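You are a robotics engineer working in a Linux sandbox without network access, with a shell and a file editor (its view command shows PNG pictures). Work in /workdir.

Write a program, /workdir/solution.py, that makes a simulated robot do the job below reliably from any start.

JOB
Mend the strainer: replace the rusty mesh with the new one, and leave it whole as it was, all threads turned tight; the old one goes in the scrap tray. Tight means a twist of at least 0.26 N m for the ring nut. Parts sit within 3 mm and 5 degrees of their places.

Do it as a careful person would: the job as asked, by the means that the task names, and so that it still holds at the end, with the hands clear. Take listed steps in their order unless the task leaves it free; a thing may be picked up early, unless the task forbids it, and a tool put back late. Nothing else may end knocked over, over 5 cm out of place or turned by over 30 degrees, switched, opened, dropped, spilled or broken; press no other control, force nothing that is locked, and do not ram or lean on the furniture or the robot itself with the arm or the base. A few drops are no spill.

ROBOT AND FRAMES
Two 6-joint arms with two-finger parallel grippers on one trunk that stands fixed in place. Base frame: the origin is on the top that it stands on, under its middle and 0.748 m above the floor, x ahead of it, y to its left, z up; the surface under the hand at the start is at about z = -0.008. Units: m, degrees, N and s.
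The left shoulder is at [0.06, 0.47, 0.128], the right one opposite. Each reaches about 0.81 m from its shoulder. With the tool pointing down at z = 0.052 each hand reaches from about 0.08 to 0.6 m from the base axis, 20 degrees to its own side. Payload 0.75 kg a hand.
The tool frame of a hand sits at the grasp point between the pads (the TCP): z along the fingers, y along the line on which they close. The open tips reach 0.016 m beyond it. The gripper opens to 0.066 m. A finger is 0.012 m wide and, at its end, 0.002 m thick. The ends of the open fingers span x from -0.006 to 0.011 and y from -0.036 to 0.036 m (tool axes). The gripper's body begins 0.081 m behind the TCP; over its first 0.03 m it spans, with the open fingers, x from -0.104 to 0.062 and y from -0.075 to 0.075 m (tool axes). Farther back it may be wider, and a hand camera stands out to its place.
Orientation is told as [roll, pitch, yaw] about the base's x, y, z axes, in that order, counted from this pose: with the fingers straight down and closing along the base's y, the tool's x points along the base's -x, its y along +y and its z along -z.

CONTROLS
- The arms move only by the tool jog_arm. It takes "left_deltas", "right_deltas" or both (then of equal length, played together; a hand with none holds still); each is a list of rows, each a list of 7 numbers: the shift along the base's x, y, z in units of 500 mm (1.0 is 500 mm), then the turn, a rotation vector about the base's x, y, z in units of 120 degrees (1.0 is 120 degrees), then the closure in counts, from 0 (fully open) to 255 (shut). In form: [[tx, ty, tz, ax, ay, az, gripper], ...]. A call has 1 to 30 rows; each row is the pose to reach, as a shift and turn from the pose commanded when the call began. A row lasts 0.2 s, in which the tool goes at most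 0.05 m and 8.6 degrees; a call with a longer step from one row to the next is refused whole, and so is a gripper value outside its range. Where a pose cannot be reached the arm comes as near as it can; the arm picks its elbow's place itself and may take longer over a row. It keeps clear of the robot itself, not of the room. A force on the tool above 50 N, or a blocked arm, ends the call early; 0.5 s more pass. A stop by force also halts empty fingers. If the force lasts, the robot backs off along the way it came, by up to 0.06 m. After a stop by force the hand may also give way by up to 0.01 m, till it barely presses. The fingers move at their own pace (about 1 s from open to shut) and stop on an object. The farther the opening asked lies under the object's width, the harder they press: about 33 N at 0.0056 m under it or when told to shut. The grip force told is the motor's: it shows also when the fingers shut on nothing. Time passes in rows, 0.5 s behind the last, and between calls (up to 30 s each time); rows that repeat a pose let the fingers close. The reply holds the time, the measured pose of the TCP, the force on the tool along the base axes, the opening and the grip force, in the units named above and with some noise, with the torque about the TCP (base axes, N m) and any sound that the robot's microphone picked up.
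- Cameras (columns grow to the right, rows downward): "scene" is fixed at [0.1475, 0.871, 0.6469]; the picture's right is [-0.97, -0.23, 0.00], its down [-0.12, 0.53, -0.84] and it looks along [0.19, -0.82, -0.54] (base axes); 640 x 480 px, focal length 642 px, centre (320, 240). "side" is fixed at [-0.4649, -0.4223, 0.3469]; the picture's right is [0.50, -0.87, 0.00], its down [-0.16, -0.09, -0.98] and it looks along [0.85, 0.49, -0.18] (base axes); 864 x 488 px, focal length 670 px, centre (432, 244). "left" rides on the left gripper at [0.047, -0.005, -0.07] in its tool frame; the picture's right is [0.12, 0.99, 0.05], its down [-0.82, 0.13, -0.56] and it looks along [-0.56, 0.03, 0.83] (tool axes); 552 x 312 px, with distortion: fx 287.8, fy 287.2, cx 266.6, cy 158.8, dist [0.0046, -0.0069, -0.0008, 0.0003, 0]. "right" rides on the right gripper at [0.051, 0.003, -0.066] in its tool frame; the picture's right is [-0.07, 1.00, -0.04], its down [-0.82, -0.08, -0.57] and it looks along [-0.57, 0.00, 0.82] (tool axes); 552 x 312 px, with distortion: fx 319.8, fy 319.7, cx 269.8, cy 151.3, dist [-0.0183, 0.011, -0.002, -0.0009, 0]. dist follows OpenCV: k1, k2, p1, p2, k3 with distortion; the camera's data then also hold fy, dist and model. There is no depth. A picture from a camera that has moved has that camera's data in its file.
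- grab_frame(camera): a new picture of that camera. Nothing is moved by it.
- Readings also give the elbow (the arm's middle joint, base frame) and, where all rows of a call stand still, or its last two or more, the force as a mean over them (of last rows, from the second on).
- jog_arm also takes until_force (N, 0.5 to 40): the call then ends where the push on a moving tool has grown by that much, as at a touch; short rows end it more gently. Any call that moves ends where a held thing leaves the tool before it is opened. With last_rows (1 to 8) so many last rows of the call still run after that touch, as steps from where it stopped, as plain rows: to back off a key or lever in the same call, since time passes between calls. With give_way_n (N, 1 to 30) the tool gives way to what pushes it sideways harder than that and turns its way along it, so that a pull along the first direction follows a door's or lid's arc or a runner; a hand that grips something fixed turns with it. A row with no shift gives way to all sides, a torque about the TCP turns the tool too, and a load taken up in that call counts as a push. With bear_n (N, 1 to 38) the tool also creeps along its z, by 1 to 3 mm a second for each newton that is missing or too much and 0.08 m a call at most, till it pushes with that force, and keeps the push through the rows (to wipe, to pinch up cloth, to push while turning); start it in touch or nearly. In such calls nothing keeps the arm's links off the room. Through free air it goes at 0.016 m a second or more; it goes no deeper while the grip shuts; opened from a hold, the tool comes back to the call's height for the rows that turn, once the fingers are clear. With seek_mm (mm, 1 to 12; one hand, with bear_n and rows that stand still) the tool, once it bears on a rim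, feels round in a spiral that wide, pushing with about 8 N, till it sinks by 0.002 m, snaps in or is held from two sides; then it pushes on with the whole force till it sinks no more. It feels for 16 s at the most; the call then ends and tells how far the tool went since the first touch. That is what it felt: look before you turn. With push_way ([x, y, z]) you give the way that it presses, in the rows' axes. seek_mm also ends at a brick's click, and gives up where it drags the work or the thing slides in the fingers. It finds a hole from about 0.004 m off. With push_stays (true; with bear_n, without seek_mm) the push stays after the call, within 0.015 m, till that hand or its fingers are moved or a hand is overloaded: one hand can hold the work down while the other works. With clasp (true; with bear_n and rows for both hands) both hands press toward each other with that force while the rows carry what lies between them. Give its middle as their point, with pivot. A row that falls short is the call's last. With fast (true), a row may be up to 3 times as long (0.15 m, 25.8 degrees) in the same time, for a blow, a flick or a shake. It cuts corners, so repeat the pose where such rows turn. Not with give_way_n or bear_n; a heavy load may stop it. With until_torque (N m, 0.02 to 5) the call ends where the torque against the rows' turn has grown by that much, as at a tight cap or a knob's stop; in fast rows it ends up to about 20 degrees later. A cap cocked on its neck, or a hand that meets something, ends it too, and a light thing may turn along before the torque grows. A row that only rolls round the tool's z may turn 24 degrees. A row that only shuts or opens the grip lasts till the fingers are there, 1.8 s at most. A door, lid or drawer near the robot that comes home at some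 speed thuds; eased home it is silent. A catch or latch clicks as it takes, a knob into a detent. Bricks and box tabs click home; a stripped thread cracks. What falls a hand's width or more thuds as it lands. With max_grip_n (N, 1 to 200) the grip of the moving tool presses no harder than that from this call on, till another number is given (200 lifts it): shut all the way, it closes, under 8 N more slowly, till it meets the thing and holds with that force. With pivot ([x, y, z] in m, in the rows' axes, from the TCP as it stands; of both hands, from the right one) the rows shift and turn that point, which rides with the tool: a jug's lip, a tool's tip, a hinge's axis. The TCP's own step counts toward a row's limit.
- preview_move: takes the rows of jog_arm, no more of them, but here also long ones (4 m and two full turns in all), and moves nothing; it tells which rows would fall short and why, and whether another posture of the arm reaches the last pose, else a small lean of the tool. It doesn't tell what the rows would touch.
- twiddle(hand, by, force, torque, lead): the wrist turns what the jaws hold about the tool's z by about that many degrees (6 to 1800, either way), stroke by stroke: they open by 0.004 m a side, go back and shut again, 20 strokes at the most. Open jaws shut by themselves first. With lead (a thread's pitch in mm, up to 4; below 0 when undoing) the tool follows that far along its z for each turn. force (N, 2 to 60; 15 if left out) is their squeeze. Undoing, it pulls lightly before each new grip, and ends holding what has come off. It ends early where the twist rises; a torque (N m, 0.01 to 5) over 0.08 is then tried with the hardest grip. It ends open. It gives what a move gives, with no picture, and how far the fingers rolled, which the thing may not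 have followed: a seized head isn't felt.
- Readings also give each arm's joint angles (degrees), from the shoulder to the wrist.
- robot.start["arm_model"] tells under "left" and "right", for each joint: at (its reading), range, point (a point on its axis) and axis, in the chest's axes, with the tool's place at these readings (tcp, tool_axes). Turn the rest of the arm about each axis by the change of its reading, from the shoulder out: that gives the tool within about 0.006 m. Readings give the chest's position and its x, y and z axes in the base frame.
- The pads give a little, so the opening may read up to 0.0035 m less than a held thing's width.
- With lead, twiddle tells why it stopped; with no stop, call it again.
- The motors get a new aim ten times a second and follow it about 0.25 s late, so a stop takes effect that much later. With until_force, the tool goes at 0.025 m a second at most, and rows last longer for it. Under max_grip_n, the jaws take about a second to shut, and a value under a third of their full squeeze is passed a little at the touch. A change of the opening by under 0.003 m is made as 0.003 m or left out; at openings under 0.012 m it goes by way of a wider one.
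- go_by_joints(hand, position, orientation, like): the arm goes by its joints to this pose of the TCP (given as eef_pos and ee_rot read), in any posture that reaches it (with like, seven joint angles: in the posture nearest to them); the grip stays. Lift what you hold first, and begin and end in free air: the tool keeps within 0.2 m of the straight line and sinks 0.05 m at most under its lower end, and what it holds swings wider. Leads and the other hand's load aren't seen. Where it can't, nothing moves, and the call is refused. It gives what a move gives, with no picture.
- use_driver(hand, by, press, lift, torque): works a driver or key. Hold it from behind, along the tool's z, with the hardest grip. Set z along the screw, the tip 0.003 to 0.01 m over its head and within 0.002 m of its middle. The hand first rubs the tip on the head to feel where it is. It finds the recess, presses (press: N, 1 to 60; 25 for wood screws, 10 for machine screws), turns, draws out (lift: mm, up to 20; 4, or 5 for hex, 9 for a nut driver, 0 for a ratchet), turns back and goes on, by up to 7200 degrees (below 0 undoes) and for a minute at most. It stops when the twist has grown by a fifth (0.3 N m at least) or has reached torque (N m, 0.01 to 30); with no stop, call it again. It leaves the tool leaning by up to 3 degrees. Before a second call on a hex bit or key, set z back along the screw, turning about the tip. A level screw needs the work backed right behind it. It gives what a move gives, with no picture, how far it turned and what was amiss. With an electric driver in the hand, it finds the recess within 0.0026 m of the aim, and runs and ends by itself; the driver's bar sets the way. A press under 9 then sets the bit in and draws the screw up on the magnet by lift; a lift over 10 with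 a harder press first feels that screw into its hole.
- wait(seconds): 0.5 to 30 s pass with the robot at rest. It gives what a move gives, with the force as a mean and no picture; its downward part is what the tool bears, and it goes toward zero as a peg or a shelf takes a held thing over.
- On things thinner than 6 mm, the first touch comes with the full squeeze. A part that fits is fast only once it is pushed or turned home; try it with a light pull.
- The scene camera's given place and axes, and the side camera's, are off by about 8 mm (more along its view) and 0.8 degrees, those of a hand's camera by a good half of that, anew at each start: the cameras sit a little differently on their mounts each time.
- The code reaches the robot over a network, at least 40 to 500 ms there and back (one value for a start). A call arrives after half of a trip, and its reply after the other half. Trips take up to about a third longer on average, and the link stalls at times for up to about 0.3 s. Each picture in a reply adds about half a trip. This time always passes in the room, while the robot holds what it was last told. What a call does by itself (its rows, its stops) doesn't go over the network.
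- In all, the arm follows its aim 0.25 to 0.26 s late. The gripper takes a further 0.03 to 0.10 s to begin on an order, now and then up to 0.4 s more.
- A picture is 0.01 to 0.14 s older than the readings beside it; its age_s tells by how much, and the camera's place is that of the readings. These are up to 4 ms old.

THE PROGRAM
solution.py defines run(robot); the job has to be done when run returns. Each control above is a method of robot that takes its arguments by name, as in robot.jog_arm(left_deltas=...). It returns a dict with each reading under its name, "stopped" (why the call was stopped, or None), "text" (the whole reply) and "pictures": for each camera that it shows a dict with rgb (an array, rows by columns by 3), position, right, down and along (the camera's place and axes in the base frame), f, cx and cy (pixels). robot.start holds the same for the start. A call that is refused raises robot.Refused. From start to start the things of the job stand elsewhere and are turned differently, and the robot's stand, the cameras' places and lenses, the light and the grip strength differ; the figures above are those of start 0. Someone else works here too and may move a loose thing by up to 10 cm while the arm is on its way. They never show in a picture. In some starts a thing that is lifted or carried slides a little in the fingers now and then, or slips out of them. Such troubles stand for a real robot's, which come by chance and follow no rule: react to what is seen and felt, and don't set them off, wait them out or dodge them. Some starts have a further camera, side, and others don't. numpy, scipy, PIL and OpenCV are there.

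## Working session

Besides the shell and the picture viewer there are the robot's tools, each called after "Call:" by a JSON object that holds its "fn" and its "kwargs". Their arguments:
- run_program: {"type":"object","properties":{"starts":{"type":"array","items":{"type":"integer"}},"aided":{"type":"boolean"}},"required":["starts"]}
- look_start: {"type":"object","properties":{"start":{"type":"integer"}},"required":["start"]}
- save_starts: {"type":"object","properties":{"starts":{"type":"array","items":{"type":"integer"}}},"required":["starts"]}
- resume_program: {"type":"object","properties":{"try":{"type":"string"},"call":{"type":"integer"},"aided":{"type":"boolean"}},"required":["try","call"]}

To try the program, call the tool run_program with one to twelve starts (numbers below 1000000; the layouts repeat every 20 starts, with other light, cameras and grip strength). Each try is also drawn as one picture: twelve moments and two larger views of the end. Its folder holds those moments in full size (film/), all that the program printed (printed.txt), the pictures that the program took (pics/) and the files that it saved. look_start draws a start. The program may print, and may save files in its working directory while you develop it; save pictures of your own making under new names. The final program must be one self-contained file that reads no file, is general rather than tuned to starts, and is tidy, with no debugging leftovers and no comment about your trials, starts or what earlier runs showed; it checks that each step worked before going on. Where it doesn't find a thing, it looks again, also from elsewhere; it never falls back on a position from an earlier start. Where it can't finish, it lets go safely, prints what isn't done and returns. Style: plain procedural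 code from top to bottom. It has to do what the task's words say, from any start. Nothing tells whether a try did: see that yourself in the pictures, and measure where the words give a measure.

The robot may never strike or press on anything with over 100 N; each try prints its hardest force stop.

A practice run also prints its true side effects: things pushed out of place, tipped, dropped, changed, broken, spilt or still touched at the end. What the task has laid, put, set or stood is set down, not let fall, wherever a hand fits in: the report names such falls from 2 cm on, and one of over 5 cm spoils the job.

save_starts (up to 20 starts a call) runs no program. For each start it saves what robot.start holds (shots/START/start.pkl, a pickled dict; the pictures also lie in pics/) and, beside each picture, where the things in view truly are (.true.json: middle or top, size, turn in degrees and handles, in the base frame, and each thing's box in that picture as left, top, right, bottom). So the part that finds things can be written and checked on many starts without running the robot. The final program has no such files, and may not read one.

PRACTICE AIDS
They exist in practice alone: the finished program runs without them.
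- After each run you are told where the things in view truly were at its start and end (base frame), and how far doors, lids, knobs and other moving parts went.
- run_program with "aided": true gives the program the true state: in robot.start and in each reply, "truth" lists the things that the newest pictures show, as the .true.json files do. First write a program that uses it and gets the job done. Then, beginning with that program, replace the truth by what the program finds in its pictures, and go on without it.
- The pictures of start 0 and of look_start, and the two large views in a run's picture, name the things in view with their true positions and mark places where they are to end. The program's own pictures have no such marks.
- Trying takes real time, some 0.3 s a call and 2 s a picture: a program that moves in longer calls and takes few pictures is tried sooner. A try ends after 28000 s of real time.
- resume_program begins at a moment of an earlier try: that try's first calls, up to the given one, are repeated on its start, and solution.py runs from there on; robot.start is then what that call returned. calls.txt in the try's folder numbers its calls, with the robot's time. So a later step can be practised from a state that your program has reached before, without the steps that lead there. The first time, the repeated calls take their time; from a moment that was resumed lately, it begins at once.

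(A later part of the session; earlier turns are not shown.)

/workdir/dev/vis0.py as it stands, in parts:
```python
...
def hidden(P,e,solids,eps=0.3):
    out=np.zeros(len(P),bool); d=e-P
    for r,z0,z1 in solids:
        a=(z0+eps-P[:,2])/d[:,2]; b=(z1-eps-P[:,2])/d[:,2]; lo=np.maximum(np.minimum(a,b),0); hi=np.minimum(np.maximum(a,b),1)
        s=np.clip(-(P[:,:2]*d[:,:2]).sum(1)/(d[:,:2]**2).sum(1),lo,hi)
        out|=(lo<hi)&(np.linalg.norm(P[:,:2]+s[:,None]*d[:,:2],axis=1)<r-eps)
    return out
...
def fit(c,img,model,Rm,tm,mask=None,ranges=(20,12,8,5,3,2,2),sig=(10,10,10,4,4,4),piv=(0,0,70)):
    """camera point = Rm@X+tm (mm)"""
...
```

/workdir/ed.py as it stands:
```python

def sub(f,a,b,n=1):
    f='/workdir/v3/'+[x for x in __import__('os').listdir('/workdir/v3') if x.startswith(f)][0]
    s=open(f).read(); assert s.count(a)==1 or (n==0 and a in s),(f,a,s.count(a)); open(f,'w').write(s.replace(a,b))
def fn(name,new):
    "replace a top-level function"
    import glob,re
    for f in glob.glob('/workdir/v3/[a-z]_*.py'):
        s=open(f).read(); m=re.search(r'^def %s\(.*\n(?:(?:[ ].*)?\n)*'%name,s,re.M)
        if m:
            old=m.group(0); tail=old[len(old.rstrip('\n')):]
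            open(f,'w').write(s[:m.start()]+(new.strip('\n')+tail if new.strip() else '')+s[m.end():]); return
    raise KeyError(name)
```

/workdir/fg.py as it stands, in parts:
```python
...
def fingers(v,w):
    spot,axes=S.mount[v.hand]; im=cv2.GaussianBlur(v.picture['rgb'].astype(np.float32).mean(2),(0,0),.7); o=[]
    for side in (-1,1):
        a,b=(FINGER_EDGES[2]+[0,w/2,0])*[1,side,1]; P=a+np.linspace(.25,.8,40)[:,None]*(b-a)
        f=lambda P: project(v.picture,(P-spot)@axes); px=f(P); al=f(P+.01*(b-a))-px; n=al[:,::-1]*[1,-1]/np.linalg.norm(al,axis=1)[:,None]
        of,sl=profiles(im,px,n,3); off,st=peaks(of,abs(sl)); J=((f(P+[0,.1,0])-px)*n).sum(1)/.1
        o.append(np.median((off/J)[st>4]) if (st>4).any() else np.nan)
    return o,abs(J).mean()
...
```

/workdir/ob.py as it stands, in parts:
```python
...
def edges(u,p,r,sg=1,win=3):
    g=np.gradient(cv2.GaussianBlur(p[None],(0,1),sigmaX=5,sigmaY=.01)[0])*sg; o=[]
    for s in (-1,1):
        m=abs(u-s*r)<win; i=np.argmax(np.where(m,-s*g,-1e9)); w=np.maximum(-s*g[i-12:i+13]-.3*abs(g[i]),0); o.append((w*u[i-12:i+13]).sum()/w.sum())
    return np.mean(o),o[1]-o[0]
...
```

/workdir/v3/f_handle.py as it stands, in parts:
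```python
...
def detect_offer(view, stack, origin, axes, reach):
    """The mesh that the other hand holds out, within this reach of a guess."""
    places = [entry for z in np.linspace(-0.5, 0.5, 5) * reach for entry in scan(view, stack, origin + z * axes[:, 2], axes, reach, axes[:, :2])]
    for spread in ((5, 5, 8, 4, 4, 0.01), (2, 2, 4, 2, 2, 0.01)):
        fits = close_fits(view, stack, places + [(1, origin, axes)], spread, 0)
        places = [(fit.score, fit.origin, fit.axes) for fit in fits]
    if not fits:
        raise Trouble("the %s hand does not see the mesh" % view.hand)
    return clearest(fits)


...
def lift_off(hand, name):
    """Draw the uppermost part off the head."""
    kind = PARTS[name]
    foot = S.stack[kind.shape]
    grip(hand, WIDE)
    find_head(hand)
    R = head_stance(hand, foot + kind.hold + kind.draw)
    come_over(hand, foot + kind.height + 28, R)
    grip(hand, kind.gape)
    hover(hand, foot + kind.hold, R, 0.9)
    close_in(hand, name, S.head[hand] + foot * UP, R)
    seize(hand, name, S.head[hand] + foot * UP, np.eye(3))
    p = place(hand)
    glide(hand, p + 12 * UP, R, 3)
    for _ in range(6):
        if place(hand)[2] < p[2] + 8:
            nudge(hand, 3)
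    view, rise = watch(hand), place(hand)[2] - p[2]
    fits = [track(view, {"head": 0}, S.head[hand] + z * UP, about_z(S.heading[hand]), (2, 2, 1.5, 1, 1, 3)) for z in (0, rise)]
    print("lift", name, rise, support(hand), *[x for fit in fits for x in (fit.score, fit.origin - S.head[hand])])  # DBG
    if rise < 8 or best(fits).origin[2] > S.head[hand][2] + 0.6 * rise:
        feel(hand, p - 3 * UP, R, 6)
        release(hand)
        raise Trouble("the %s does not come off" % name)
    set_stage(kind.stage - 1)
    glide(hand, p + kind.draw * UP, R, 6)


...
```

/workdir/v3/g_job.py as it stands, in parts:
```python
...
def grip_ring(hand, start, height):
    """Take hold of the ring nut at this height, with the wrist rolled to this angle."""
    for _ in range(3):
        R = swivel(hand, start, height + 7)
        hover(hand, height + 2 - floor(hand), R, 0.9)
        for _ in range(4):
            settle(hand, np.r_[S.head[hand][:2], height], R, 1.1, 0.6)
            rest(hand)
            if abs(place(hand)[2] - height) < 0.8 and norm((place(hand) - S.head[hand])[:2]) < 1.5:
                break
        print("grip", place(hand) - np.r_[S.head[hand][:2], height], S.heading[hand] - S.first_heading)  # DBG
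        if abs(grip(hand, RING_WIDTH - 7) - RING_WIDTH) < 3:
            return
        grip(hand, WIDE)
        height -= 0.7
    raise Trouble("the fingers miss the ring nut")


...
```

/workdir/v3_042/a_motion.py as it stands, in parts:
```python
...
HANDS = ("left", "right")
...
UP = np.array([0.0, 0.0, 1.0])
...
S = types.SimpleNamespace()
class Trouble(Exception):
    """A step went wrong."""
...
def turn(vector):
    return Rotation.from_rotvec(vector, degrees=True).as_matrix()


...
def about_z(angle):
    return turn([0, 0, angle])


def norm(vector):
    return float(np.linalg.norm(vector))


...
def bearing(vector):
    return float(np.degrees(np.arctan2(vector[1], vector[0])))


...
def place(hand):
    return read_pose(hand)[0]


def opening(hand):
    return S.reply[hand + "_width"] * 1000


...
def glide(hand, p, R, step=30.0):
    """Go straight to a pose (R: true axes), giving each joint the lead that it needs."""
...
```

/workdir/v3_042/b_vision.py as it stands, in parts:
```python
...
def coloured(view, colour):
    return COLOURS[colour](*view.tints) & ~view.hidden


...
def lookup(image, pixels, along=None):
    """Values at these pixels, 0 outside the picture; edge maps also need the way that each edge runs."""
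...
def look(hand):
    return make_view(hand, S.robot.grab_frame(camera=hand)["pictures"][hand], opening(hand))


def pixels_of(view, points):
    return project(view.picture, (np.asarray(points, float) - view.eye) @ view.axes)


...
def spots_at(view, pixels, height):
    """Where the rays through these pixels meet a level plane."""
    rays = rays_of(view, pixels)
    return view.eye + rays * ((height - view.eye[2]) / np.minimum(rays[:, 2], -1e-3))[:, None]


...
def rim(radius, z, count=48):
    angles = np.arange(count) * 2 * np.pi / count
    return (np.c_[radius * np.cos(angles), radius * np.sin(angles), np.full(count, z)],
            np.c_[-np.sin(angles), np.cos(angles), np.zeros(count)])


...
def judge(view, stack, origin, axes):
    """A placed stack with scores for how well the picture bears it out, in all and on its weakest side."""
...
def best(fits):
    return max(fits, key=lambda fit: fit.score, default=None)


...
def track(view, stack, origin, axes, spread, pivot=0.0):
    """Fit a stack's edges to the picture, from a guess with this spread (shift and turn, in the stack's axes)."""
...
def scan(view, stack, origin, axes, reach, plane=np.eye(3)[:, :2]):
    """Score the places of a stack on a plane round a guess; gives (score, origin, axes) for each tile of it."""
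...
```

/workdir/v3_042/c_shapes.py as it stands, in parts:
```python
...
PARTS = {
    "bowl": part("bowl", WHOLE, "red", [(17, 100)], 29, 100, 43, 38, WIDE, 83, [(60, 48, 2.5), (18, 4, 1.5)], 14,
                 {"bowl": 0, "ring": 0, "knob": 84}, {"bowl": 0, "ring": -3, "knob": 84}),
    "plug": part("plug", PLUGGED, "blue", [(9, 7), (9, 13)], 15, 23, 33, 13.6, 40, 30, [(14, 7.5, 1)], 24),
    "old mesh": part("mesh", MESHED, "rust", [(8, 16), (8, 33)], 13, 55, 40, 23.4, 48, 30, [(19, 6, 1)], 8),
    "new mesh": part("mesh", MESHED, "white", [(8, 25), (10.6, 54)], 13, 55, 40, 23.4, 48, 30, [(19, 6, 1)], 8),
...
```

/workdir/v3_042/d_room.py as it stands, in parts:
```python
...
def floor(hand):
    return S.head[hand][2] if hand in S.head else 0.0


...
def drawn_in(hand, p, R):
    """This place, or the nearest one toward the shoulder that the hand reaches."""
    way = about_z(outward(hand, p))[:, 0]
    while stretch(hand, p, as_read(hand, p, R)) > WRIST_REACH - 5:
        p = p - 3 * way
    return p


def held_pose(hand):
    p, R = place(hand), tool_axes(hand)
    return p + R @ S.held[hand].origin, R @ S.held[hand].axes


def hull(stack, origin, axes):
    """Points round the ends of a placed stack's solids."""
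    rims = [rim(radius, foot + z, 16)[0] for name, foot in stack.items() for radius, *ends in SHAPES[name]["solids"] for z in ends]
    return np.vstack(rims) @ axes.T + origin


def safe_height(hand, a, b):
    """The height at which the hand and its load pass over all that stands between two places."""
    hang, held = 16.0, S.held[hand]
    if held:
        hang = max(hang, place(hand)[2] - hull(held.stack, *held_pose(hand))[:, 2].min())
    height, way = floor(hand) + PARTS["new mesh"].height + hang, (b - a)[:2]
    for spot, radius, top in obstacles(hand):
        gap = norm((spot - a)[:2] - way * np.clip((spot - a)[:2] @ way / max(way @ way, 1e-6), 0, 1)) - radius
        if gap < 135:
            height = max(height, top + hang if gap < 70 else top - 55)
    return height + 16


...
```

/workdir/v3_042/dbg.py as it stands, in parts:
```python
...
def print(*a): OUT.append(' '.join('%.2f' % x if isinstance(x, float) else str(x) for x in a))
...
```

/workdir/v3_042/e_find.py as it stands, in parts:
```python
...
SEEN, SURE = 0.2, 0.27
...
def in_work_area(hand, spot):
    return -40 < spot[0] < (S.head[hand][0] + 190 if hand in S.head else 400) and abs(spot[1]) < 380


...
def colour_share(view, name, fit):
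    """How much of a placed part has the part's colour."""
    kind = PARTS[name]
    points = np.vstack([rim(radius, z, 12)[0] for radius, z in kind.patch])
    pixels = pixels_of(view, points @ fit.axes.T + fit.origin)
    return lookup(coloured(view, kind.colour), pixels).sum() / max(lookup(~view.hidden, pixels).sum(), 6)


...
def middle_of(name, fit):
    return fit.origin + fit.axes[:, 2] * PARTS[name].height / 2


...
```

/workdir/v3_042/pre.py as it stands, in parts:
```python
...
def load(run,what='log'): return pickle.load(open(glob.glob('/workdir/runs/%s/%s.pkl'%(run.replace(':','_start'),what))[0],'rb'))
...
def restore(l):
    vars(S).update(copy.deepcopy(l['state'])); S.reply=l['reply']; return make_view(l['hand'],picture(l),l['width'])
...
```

View /tmp/m.png

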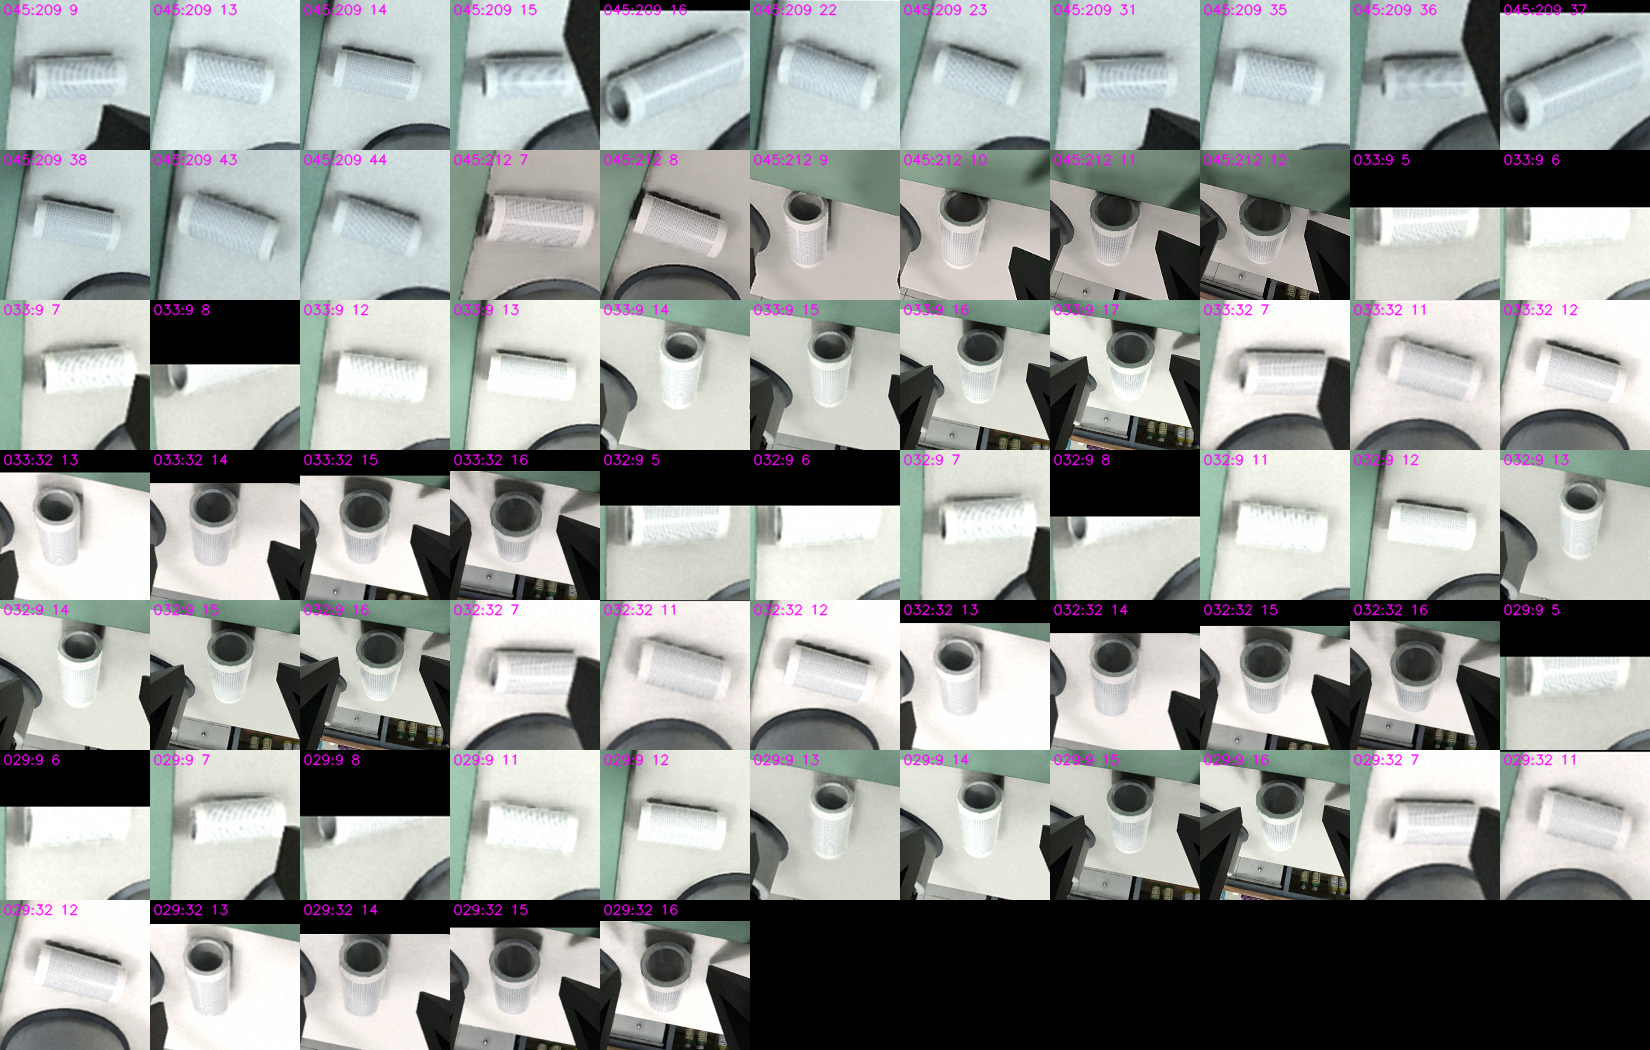

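```bash
cd /workdir && cat > ly2.py <<'E'
exec(open('/workdir/v3/pre.py').read())
from multiprocessing import Pool
import time
cv2.setNumThreads(1)
D=pickle.load(open('/tmp/lying.pkl','rb'))
D=[d for d in D if 'find_part' in d[2]['tag'] and d[0][:3]!='029']
def clutter(view,fit):
    mid=middle_of('new mesh',fit); way=fit.axes[:,2]; side=np.cross(UP,way)
    g=np.mgrid[-48:49:2,-34:35:2].reshape(2,-1).T; g=g[(abs(g[:,0])>38)|(abs(g[:,1])>22)]
    px=pixels_of(view,mid+g@np.array([way,side]))
    seen=lookup(~view.hidden,px)
    plain=coloured(view,'white')|coloured(view,'board')
    return (lookup(view.edges.max(0),px)*seen).sum()/max(seen.sum(),1), (lookup(plain,px)).sum()/max(seen.sum(),1)
def one(d):
    r,i,l,T=d; view=restore(l); kind=PARTS['new mesh']; c=np.array(T['centre'])*1000
    near=spots_at(view,[270,110],floor('right'))[0]; reach=view.eye[2]; ground=np.r_[near[:2],floor('right')]
    poses=[about_z(yaw)@turn([0,90,0]) for yaw in range(0,180,10)]
    places=[e for axes in poses for e in scan(view,kind.stack,ground+8*UP-27*axes[:,2],axes,reach)]
    places=sorted(places,key=lambda e:-e[0]); out=[]
    for k,(s,o,a) in enumerate(places[:60]):
        f=types.SimpleNamespace(origin=o,axes=a)
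        out.append(dict(k=k,scan=s,d=norm((middle_of('new mesh',f)-c)[:2]),share=colour_share(view,'new mesh',f),cl=clutter(view,f),area=in_work_area('right',o)))
        if out[-1]['share']>0.6 and out[-1]['area'] and sum('score' in x for x in out)<10:
            f=track(view,kind.stack,o,a,(4,2,2,4,1,0.01),27)
            out[-1].update(score=f.score,weak=f.weakest,seen=f.seen,mid=middle_of('new mesh',f),yaw=bearing(f.axes[:,2]))
    return r,i,bool(lookup(~view.hidden,pixels_of(view,c)[None])[0]),out
t=time.time()
with Pool(2) as p: R=p.map(one,D)
pickle.dump(R,open('/tmp/ly2.pkl','wb')); print(time.time()-t,len(D))
f=lambda x:'k%d s%.2f sc%.2f w%.2f sh%.2f cl%.2f pl%.2f (%.0f,%.0f y%.0f)'%(x['k'],x['scan'],x['score'],x['weak'],x['share'],*x['cl'],*x['mid'][:2],x['yaw'])
for r,i,vis,out in R:
    o=[x for x in out if 'score' in x and x['seen']>0.7]
    key=lambda x:x['score']+x['weak']-2*x['cl'][0]
    tr=[x for x in o if x['d']<25]; fa=[x for x in o if x['d']>=25]
    print(r,i,'V' if vis else '-','T',f(max(tr,key=key)) if tr else '','| F',f(max(fa,key=key)) if fa else '')
E
python3 ly2.py
```

```text
183.3271565437317 68
045:209 7 - T  | F k19 s0.27 sc0.14 w0.04 sh0.62 cl0.17 pl0.64 (229,2 y84)
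045:209 8 - T  | F k21 s0.27 sc0.16 w0.05 sh0.75 cl0.19 pl0.57 (234,14 y83)
045:209 9 V T k11 s0.28 sc0.09 w0.05 sh1.00 cl0.09 pl1.00 (39,-109 y171) | F k59 s0.22 sc0.18 w0.01 sh1.00 cl0.12 pl1.00 (46,-131 y171)
045:209 10 - T  | F k0 s0.39 sc0.19 w0.14 sh0.71 cl0.19 pl0.62 (233,13 y84)
045:209 11 - T  | F k11 s0.29 sc0.15 w0.12 sh0.83 cl0.17 pl0.68 (231,4 y82)
045:209 12 - T  | F k0 s0.35 sc0.18 w0.11 sh1.00 cl0.17 pl0.60 (231,8 y83)
045:209 13 V T k8 s0.28 sc0.21 w0.09 sh1.00 cl0.09 pl1.00 (40,-104 y-5) | F k28 s0.23 sc0.07 w0.02 sh1.00 cl0.20 pl0.77 (42,-3 y71)
045:209 14 V T k13 s0.23 sc0.16 w0.10 sh1.00 cl0.09 pl1.00 (41,-104 y-11) | F k32 s0.20 sc0.09 w0.04 sh0.96 cl0.25 pl0.84 (25,-18 y43)
045:209 15 V T k5 s0.30 sc0.21 w0.03 sh1.00 cl0.13 pl1.00 (39,-106 y-0) | F k16 s0.27 sc0.26 w0.03 sh1.00 cl0.16 pl1.00 (46,-138 y170)
045:209 16 V T k23 s0.26 sc0.24 w0.11 sh1.00 cl0.12 pl1.00 (40,-100 y-10) | F k20 s0.27 sc0.14 w-0.00 sh0.75 cl0.18 pl0.95 (235,20 y84)
045:209 17 - T  | F 
045:209 18 - T  | F 
045:209 19 - T  | F k31 s0.21 sc0.08 w0.02 sh1.00 cl0.10 pl1.00 (358,269 y167)
045:209 20 - T  | F k19 s0.24 sc0.07 w0.01 sh1.00 cl0.18 pl0.66 (0,330 y178)
045:209 21 - T  | F 
045:209 22 V T k1 s0.33 sc0.18 w0.12 sh1.00 cl0.12 pl1.00 (38,-103 y165) | F k57 s0.18 sc0.07 w0.02 sh1.00 cl0.20 pl0.81 (-46,-12 y119)
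045:209 23 V T k47 s0.21 sc0.13 w0.03 sh1.00 cl0.10 pl1.00 (39,-107 y169) | F k57 s0.20 sc0.06 w0.04 sh1.00 cl0.22 pl0.84 (32,-19 y40)
045:209 29 - T  | F k22 s0.26 sc0.14 w0.06 sh0.62 cl0.17 pl0.63 (231,3 y83)
045:209 30 - T  | F k31 s0.24 sc0.13 w0.04 sh0.67 cl0.17 pl0.65 (230,2 y83)
045:209 31 V T k1 s0.34 sc0.18 w0.08 sh1.00 cl0.09 pl1.00 (40,-104 y170) | F k40 s0.24 sc0.22 w0.01 sh1.00 cl0.11 pl1.00 (46,-131 y172)
045:209 32 - T  | F k1 s0.39 sc0.18 w0.13 sh0.71 cl0.20 pl0.63 (234,13 y84)
045:209 33 - T  | F k28 s0.25 sc0.14 w0.12 sh0.88 cl0.16 pl0.68 (231,4 y82)
045:209 34 - T  | F k11 s0.28 sc0.17 w0.14 sh1.00 cl0.16 pl0.58 (231,7 y85)
045:209 35 V T k5 s0.29 sc0.16 w0.10 sh1.00 cl0.10 pl1.00 (40,-102 y162) | F k49 s0.20 sc0.06 w0.03 sh1.00 cl0.20 pl0.79 (47,7 y70)
045:209 36 V T k19 s0.26 sc0.19 w0.03 sh1.00 cl0.11 pl1.00 (40,-107 y175) | F k31 s0.24 sc0.10 w0.01 sh1.00 cl0.07 pl1.00 (351,-334 y167)
045:209 37 V T k7 s0.32 sc0.24 w0.11 sh1.00 cl0.11 pl1.00 (41,-99 y-11) | F k14 s0.29 sc0.14 w0.06 sh0.71 cl0.20 pl0.94 (238,22 y82)
045:209 38 V T k18 s0.21 sc0.16 w0.09 sh1.00 cl0.09 pl1.00 (41,-104 y-11) | F k28 s0.19 sc0.25 w0.02 sh1.00 cl0.10 pl1.00 (44,-133 y163)
045:209 39 - T  | F 
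045:209 40 - T  | F 
045:209 41 - T  | F k36 s0.22 sc0.08 w0.01 sh1.00 cl0.09 pl1.00 (364,268 y167)
045:209 42 - T  | F k55 s0.18 sc0.02 w-0.05 sh1.00 cl0.14 pl0.76 (135,331 y3)
045:209 43 V T k8 s0.27 sc0.19 w0.03 sh1.00 cl0.09 pl1.00 (37,-107 y163) | F k56 s0.18 sc0.07 w0.03 sh1.00 cl0.20 pl0.80 (-45,-11 y120)
045:209 44 V T k28 s0.23 sc0.17 w0.07 sh1.00 cl0.11 pl1.00 (39,-103 y0) | F k51 s0.21 sc0.07 w0.00 sh1.00 cl0.21 pl0.86 (25,-22 y30)
045:212 7 V T k3 s0.38 sc0.23 w0.22 sh1.00 cl0.07 pl1.00 (12,-99 y-6) | F k10 s0.30 sc0.18 w0.15 sh0.71 cl0.19 pl0.64 (175,-3 y79)
045:212 8 V T k6 s0.26 sc0.40 w0.24 sh1.00 cl0.11 pl0.99 (14,-99 y-11) | F k4 s0.28 sc0.13 w0.06 sh1.00 cl0.21 pl0.70 (63,40 y77)
033:9 5 V T  | F k5 s0.30 sc0.15 w0.04 sh0.62 cl0.17 pl0.65 (223,9 y87)
033:9 6 V T  | F k5 s0.30 sc0.16 w0.05 sh0.62 cl0.17 pl0.66 (231,2 y81)
033:9 7 V T k2 s0.32 sc0.19 w0.10 sh1.00 cl0.08 pl1.00 (56,-102 y170) | F k44 s0.23 sc0.12 w0.05 sh0.67 cl0.19 pl0.60 (242,13 y66)
033:9 8 - T  | F k1 s0.36 sc0.18 w0.13 sh0.71 cl0.19 pl0.65 (235,13 y83)
033:9 9 - T  | F k1 s0.37 sc0.17 w0.08 sh0.83 cl0.17 pl0.65 (233,8 y83)
033:9 10 - T  | F k0 s0.35 sc0.20 w0.14 sh1.00 cl0.18 pl0.61 (232,9 y82)
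033:9 11 - T  | F k5 s0.31 sc0.18 w0.13 sh0.79 cl0.14 pl0.72 (231,2 y83)
033:9 12 V T k0 s0.49 sc0.26 w0.22 sh1.00 cl0.09 pl1.00 (42,-102 y169) | F k42 s0.22 sc0.08 w0.04 sh1.00 cl0.20 pl0.79 (47,4 y71)
033:9 13 V T k0 s0.38 sc0.23 w0.21 sh1.00 cl0.08 pl1.00 (42,-104 y169) | F k2 s0.30 sc0.09 w0.03 sh1.00 cl0.24 pl0.92 (4,-30 y6)
033:32 5 - T  | F k13 s0.26 sc0.18 w0.15 sh0.75 cl0.20 pl0.60 (186,-8 y74)
033:32 6 - T k20 s0.26 sc0.14 w0.07 sh1.00 cl0.17 pl0.95 (21,-75 y2) | F k13 s0.29 sc0.15 w0.12 sh0.79 cl0.17 pl0.64 (174,-12 y79)
033:32 7 V T k17 s0.29 sc0.19 w0.05 sh1.00 cl0.11 pl1.00 (-2,-101 y-8) | F k6 s0.34 sc0.17 w0.13 sh0.79 cl0.20 pl0.60 (176,1 y79)
033:32 8 - T  | F k8 s0.32 sc0.16 w0.13 sh0.71 cl0.18 pl0.67 (177,-2 y79)
033:32 9 - T  | F k58 s0.18 sc0.08 w-0.00 sh1.00 cl0.12 pl1.00 (343,258 y-9)
033:32 10 - T  | F k8 s0.31 sc0.13 w0.10 sh0.79 cl0.18 pl0.61 (176,-10 y78)
033:32 11 V T k0 s0.40 sc0.20 w0.15 sh1.00 cl0.13 pl1.00 (-2,-100 y171) | F k29 s0.21 sc0.05 w-0.01 sh0.92 cl0.24 pl0.75 (50,5 y71)
033:32 12 V T k7 s0.25 sc0.23 w0.14 sh1.00 cl0.15 pl0.96 (0,-98 y-10) | F k9 s0.24 sc0.11 w0.08 sh1.00 cl0.21 pl0.85 (-13,-39 y13)
032:9 5 V T  | F k33 s0.22 sc0.15 w0.02 sh1.00 cl0.12 pl0.99 (74,-73 y80)
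032:9 6 V T  | F k7 s0.30 sc0.15 w0.03 sh0.71 cl0.17 pl0.65 (224,10 y87)
032:9 7 V T k2 s0.32 sc0.17 w0.10 sh1.00 cl0.10 pl1.00 (42,-101 y164) | F k55 s0.21 sc0.12 w0.05 sh0.71 cl0.18 pl0.61 (242,14 y66)
032:9 8 - T  | F k0 s0.38 sc0.19 w0.14 sh0.79 cl0.20 pl0.65 (235,13 y83)
032:9 9 - T  | F k15 s0.28 sc0.18 w0.13 sh1.00 cl0.18 pl0.61 (234,7 y83)
032:9 10 - T  | F k0 s0.33 sc0.20 w0.14 sh1.00 cl0.17 pl0.61 (232,8 y82)
032:9 11 V T k0 s0.44 sc0.26 w0.18 sh1.00 cl0.08 pl1.00 (42,-102 y169) | F k52 s0.21 sc0.08 w0.04 sh0.83 cl0.21 pl0.69 (41,18 y93)
032:9 12 V T k0 s0.43 sc0.24 w0.22 sh1.00 cl0.08 pl1.00 (42,-104 y169) | F k4 s0.32 sc0.10 w0.00 sh1.00 cl0.22 pl0.90 (-12,-30 y167)
032:32 5 - T  | F k12 s0.27 sc0.18 w0.16 sh0.71 cl0.19 pl0.64 (185,-10 y74)
032:32 6 - T  | F k16 s0.26 sc0.17 w0.15 sh0.71 cl0.19 pl0.61 (185,-8 y74)
032:32 7 V T k51 s0.23 sc0.21 w0.02 sh1.00 cl0.08 pl1.00 (7,-98 y167) | F k47 s0.24 sc0.17 w0.13 sh0.75 cl0.20 pl0.61 (190,-10 y74)
032:32 8 - T  | F k7 s0.33 sc0.15 w0.11 sh0.75 cl0.19 pl0.66 (177,-2 y79)
032:32 9 - T  | F k49 s0.18 sc0.07 w0.01 sh1.00 cl0.13 pl1.00 (330,262 y-9)
032:32 10 - T  | F k1 s0.36 sc0.15 w0.11 sh0.79 cl0.17 pl0.61 (177,-8 y79)
032:32 11 V T k0 s0.41 sc0.20 w0.17 sh1.00 cl0.12 pl1.00 (-2,-101 y172) | F k35 s0.20 sc0.11 w-0.00 sh1.00 cl0.13 pl0.59 (-19,181 y112)
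032:32 12 V T k16 s0.23 sc0.22 w0.11 sh1.00 cl0.13 pl0.93 (0,-99 y170) | F k7 s0.26 sc0.12 w0.09 sh1.00 cl0.24 pl0.63 (52,10 y67)
```

```bash
cd /workdir && cp -r v3 v3_045 && python3 - <<'E'
exec(open('/workdir/v3/pre.py').read())
for r in '027:12 029:2 029:14 032:9 034:8015 034:10013'.split():
    L=load(r); o=[]
    for i,l in enumerate(L[:-1]):
        for hand in HANDS:
            a,b=l['state']['held'][hand],L[i+1]['state']['held'][hand]
            if a and b and a.name==b.name and abs(a.origin[2]-b.origin[2])>2.5: o.append('%d %s %s %.1f>%.1f'%(i,l['tag'][-35:],a.name,a.origin[2],b.origin[2]))
    print(r,*o,sep=' | ')
E
cat > sl3.py <<'E'
exec(open('/workdir/v3/pre.py').read())
from multiprocessing import Pool
cv2.setNumThreads(1)
def refit(view,held,dz):
    origin,axes=view.tcp+view.tool@held.origin,view.tool@held.axes
    origin=origin+dz*axes[:,2]; pivot=(view.tcp-origin)@axes[:,2]
    near=track(view,held.stack,origin,axes,(1,0.7,1,0.7,1.5,0.01),pivot)
    far=track(view,held.stack,origin,axes,(4,1,5,2,9,0.01),pivot)
    slid=best(judge(view,held.stack,origin-z*axes[:,2],axes) for z in np.arange(0,PARTS[held.name].height*0.4,0.5))
    slid=track(view,held.stack,slid.origin,axes,(2,0.7,2,1,4,0.01),pivot)
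    return near,far,slid
def one(r):
    out=[]
    for i,l in enumerate(load(r)):
        held=l['state']['held'][l['hand']]
        if not held: continue
        v=restore(l); h=PARTS[held.name].height
        a=refit(v,held,0); b=refit(v,held,h*0.26)
        out.append((r,i,held.name+str(len(held.stack)),l['tag'],[(f.score,(f.origin-a[0].origin)@a[0].axes[:,2]) for f in a+b]))
    return out
with Pool(2) as p: R=sum(p.map(one,['045:%d'%s for s in (200,212,216,218,219,5010,10013)]+['034:%d'%s for s in (1005,2006,3007)]),[])
pickle.dump(R,open('/tmp/sl3.pkl','wb'))
for k in sorted({x[2] for x in R}):
    A=np.array([x[4] for x in R if x[2]==k])
    print(k,len(A),'near score pct',np.round(np.percentile(A[:,0,0],[0,5,25,50,95])*100),'wrong-prior near',np.round(np.percentile(A[:,3,0],[5,50,95,100])*100),'far ok %.2f slid ok %.2f'%((abs(A[:,4,1])<2).mean(),(abs(A[:,5,1])<2).mean()),'gain',np.round(np.percentile(A[:,5,0]-A[:,3,0],[5,25,50])*100))
for x in R:
    a=np.array(x[4])
    if max(a[1,0],a[2,0])>a[0,0]+0.04: print(x[0],x[1],x[2],x[3][-30:],np.round(a[:3]*[100,1]).tolist())
E
python3 sl3.py
```

```text
027:12 | 43 pull_apart/watch plug 26.6>34.3
029:2 | 65 fit_part/seat/hover/watch plug 28.5>35.5 | 73 fit_part/take/watch bowl 41.9>38.9
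029:14
032:9 | 66 draw_plug/lift_off/watch plug 28.1>25.5 | 92 ear_hands/set_aside/free_spot/watch plug 26.5>30.3
034:8015
034:10013 | 85 fit_bowl/fit_part/take/watch bowl 42.3>59.2 | 86 /fit_part/seat/find_head/gaze/watch bowl 59.2>67.1
bowl3 99 near score pct [ 9. 30. 32. 34. 38.] wrong-prior near [ 6. 11. 14. 17.] far ok 0.00 slid ok 0.95 gain [18. 21. 23.]
new mesh1 66 near score pct [29. 32. 35. 36. 40.] wrong-prior near [-0.  5. 10. 13.] far ok 0.29 slid ok 1.00 gain [26. 29. 32.]
old mesh1 27 near score pct [34. 35. 36. 38. 40.] wrong-prior near [ 2.  5.  9. 11.] far ok 0.30 slid ok 1.00 gain [29. 31. 32.]
plug1 63 near score pct [24. 26. 28. 30. 36.] wrong-prior near [21. 26. 32. 35.] far ok 0.87 slid ok 0.98 gain [0. 3. 5.]
plug2 9 near score pct [26. 26. 29. 31. 32.] wrong-prior near [25. 27. 30. 31.] far ok 0.89 slid ok 0.89 gain [-0.  1.  3.]
045:219 33 bowl3 open_up/put_down/watch [[9.0, 0.0], [11.0, -7.0], [35.0, -25.0]]
045:10013 82 bowl3 part/seat/find_head/gaze/watch [[16.0, 0.0], [27.0, -17.0], [34.0, -21.0]]
034:1005 92 bowl3 art/seat/pass_gate/hover/watch [[27.0, 0.0], [38.0, -2.0], [37.0, -2.0]]
034:2006 71 plug1 fit_part/seat/come_over/watch [[27.0, 0.0], [32.0, 2.0], [32.0, 2.0]]
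```

```bash
cd /workdir && python3 - <<'E'
from ed import *
fn('watch','''
def refit(view, held):
    """How a held part sits now; it may have swung or slid in the fingers."""
    origin, axes = view.tcp + view.tool @ held.origin, view.tool @ held.axes
    slid = best(judge(view, held.stack, origin - z * axes[:, 2], axes) for z in np.arange(0, 0.4 * PARTS[held.name].height, 0.5)).origin
    narrow, wide = (1, 0.7, 1, 0.7, 1.5, 0.01), (4, 1, 5, 2, 9, 0.01)
    near, *far = [track(view, held.stack, guess, axes, spread, (view.tcp - guess) @ axes[:, 2])
                  for guess, spread in ((origin, narrow), (origin, wide), (slid, narrow), (slid, wide))]
    return best(far) if best(far).score > near.score + 0.04 else near


def watch(hand):
    """Take a picture; if the hand holds a part, note how that now sits and leave it out of the view."""
    view, held = look(hand), S.held[hand]
    if held:
        if opening(hand) < 5:
            raise Trouble("the %s has left the fingers" % held.name)
        fit = refit(view, held)
        if norm(view.tool.T @ (fit.origin - view.tcp) - held.origin) > 4: print("SLID", held.name, view.tool.T @ (fit.origin - view.tcp) - held.origin)  # DBG
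        held.origin, held.axes = view.tool.T @ (fit.origin - view.tcp), view.tool.T @ fit.axes
        shadow = np.zeros(view.hidden.shape, np.uint8)
        cv2.fillConvexPoly(shadow, cv2.convexHull(pixels_of(view, hull(held.stack, fit.origin, fit.axes)).astype(np.int32)), 1)
        view.hidden |= cv2.dilate(shadow, np.ones((9, 9))) > 0
    return view
''')
sub('d_','''    """The height at which the hand and its load pass over all that stands between two places."""''','''    """The height at which the hand and its load, even if that slides, pass over all that stands between two places."""''')
sub('d_','''hull(held.stack, *held_pose(hand))[:, 2].min())''','''hull(held.stack, *held_pose(hand))[:, 2].min() + 0.2 * PARTS[held.name].height)''')
sub('f_','''    glide(hand, p + kind.draw * UP, R, 6)
''','''    for _ in range(3):
        rest_of_way = S.head[hand][2] + foot + kind.draw - held_pose(hand)[0][2]
        if rest_of_way > 7:
            glide(hand, drawn_in(hand, np.r_[p[:2], place(hand)[2] + rest_of_way], R), R, 6)
            watch(hand)
''')
fn('close_fits','''
def close_fits(view, stack, places, spread, pivot, least=SEEN):
    """Close fits at the best of the scanned places, where the picture bears them out."""
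    places = sorted(places, key=lambda entry: -entry[0])[:10]
    fits = [track(view, stack, origin, axes, spread, pivot) for _, origin, axes in places]
    return [fit for fit in fits if fit.score > least]
''')
fn('colour_share','''
def has_colour(view, name, origin, axes):
    """Whether enough of a placed part has the part's colour."""
    kind = PARTS[name]
    points = np.vstack([rim(radius, z, 12)[0] for radius, z in kind.patch])
    pixels = pixels_of(view, points @ axes.T + origin)
    return lookup(coloured(view, kind.colour), pixels).sum() > 0.38 * max(lookup(~view.hidden, pixels).sum(), 6)
''')
E
grep -n "colour_share\|middle_of" v3/*.py
```

```text
v3/e_find.py:94:    return clearest(fit for fit in fits if fit.seen > 0.7 and colour_share(view, name, fit) > 0.35
v3/e_find.py:95:                    and in_work_area(view.hand, fit.origin) and all(norm((middle_of(name, fit) - p)[:2]) > 20 for p in S.mirages))
v3/e_find.py:98:def middle_of(name, fit):
v3/e_find.py:111:            middle = middle_of(name, fit)
v3/e_find.py:119:    S.loose[name] = S.last_seen[name] = np.r_[middle_of(name, fit)[:2], floor(hand)]
v3/e_find.py:223:    print("gauge", name, fit.score, colour_share(view, name, fit), fit.origin[2] - head[2] - SEATS[kind.shape], norm(turn_of(turn_onto(fit.axes[:, 2], UP))))  # DBG
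v3/e_find.py:224:    if fit.score < SEEN or colour_share(view, name, fit) < 0.35:
v3/f_handle.py:66:    kind, middle = PARTS[name], middle_of(name, fit)
v3/f_handle.py:85:        p = middle_of(name, fit) - 17 * way + 11 * np.cross(way, R[:, 1]) - distance * R[:, 2]
v3/f_handle.py:91:    seize(hand, name, middle_of(name, fit) + way * kind.height / 2, turn_onto(UP, -way))
v3/g_job.py:282:        elif norm((middle_of("old mesh", find_part("right", "old mesh")) - S.tray)[:2]) < 45:
```

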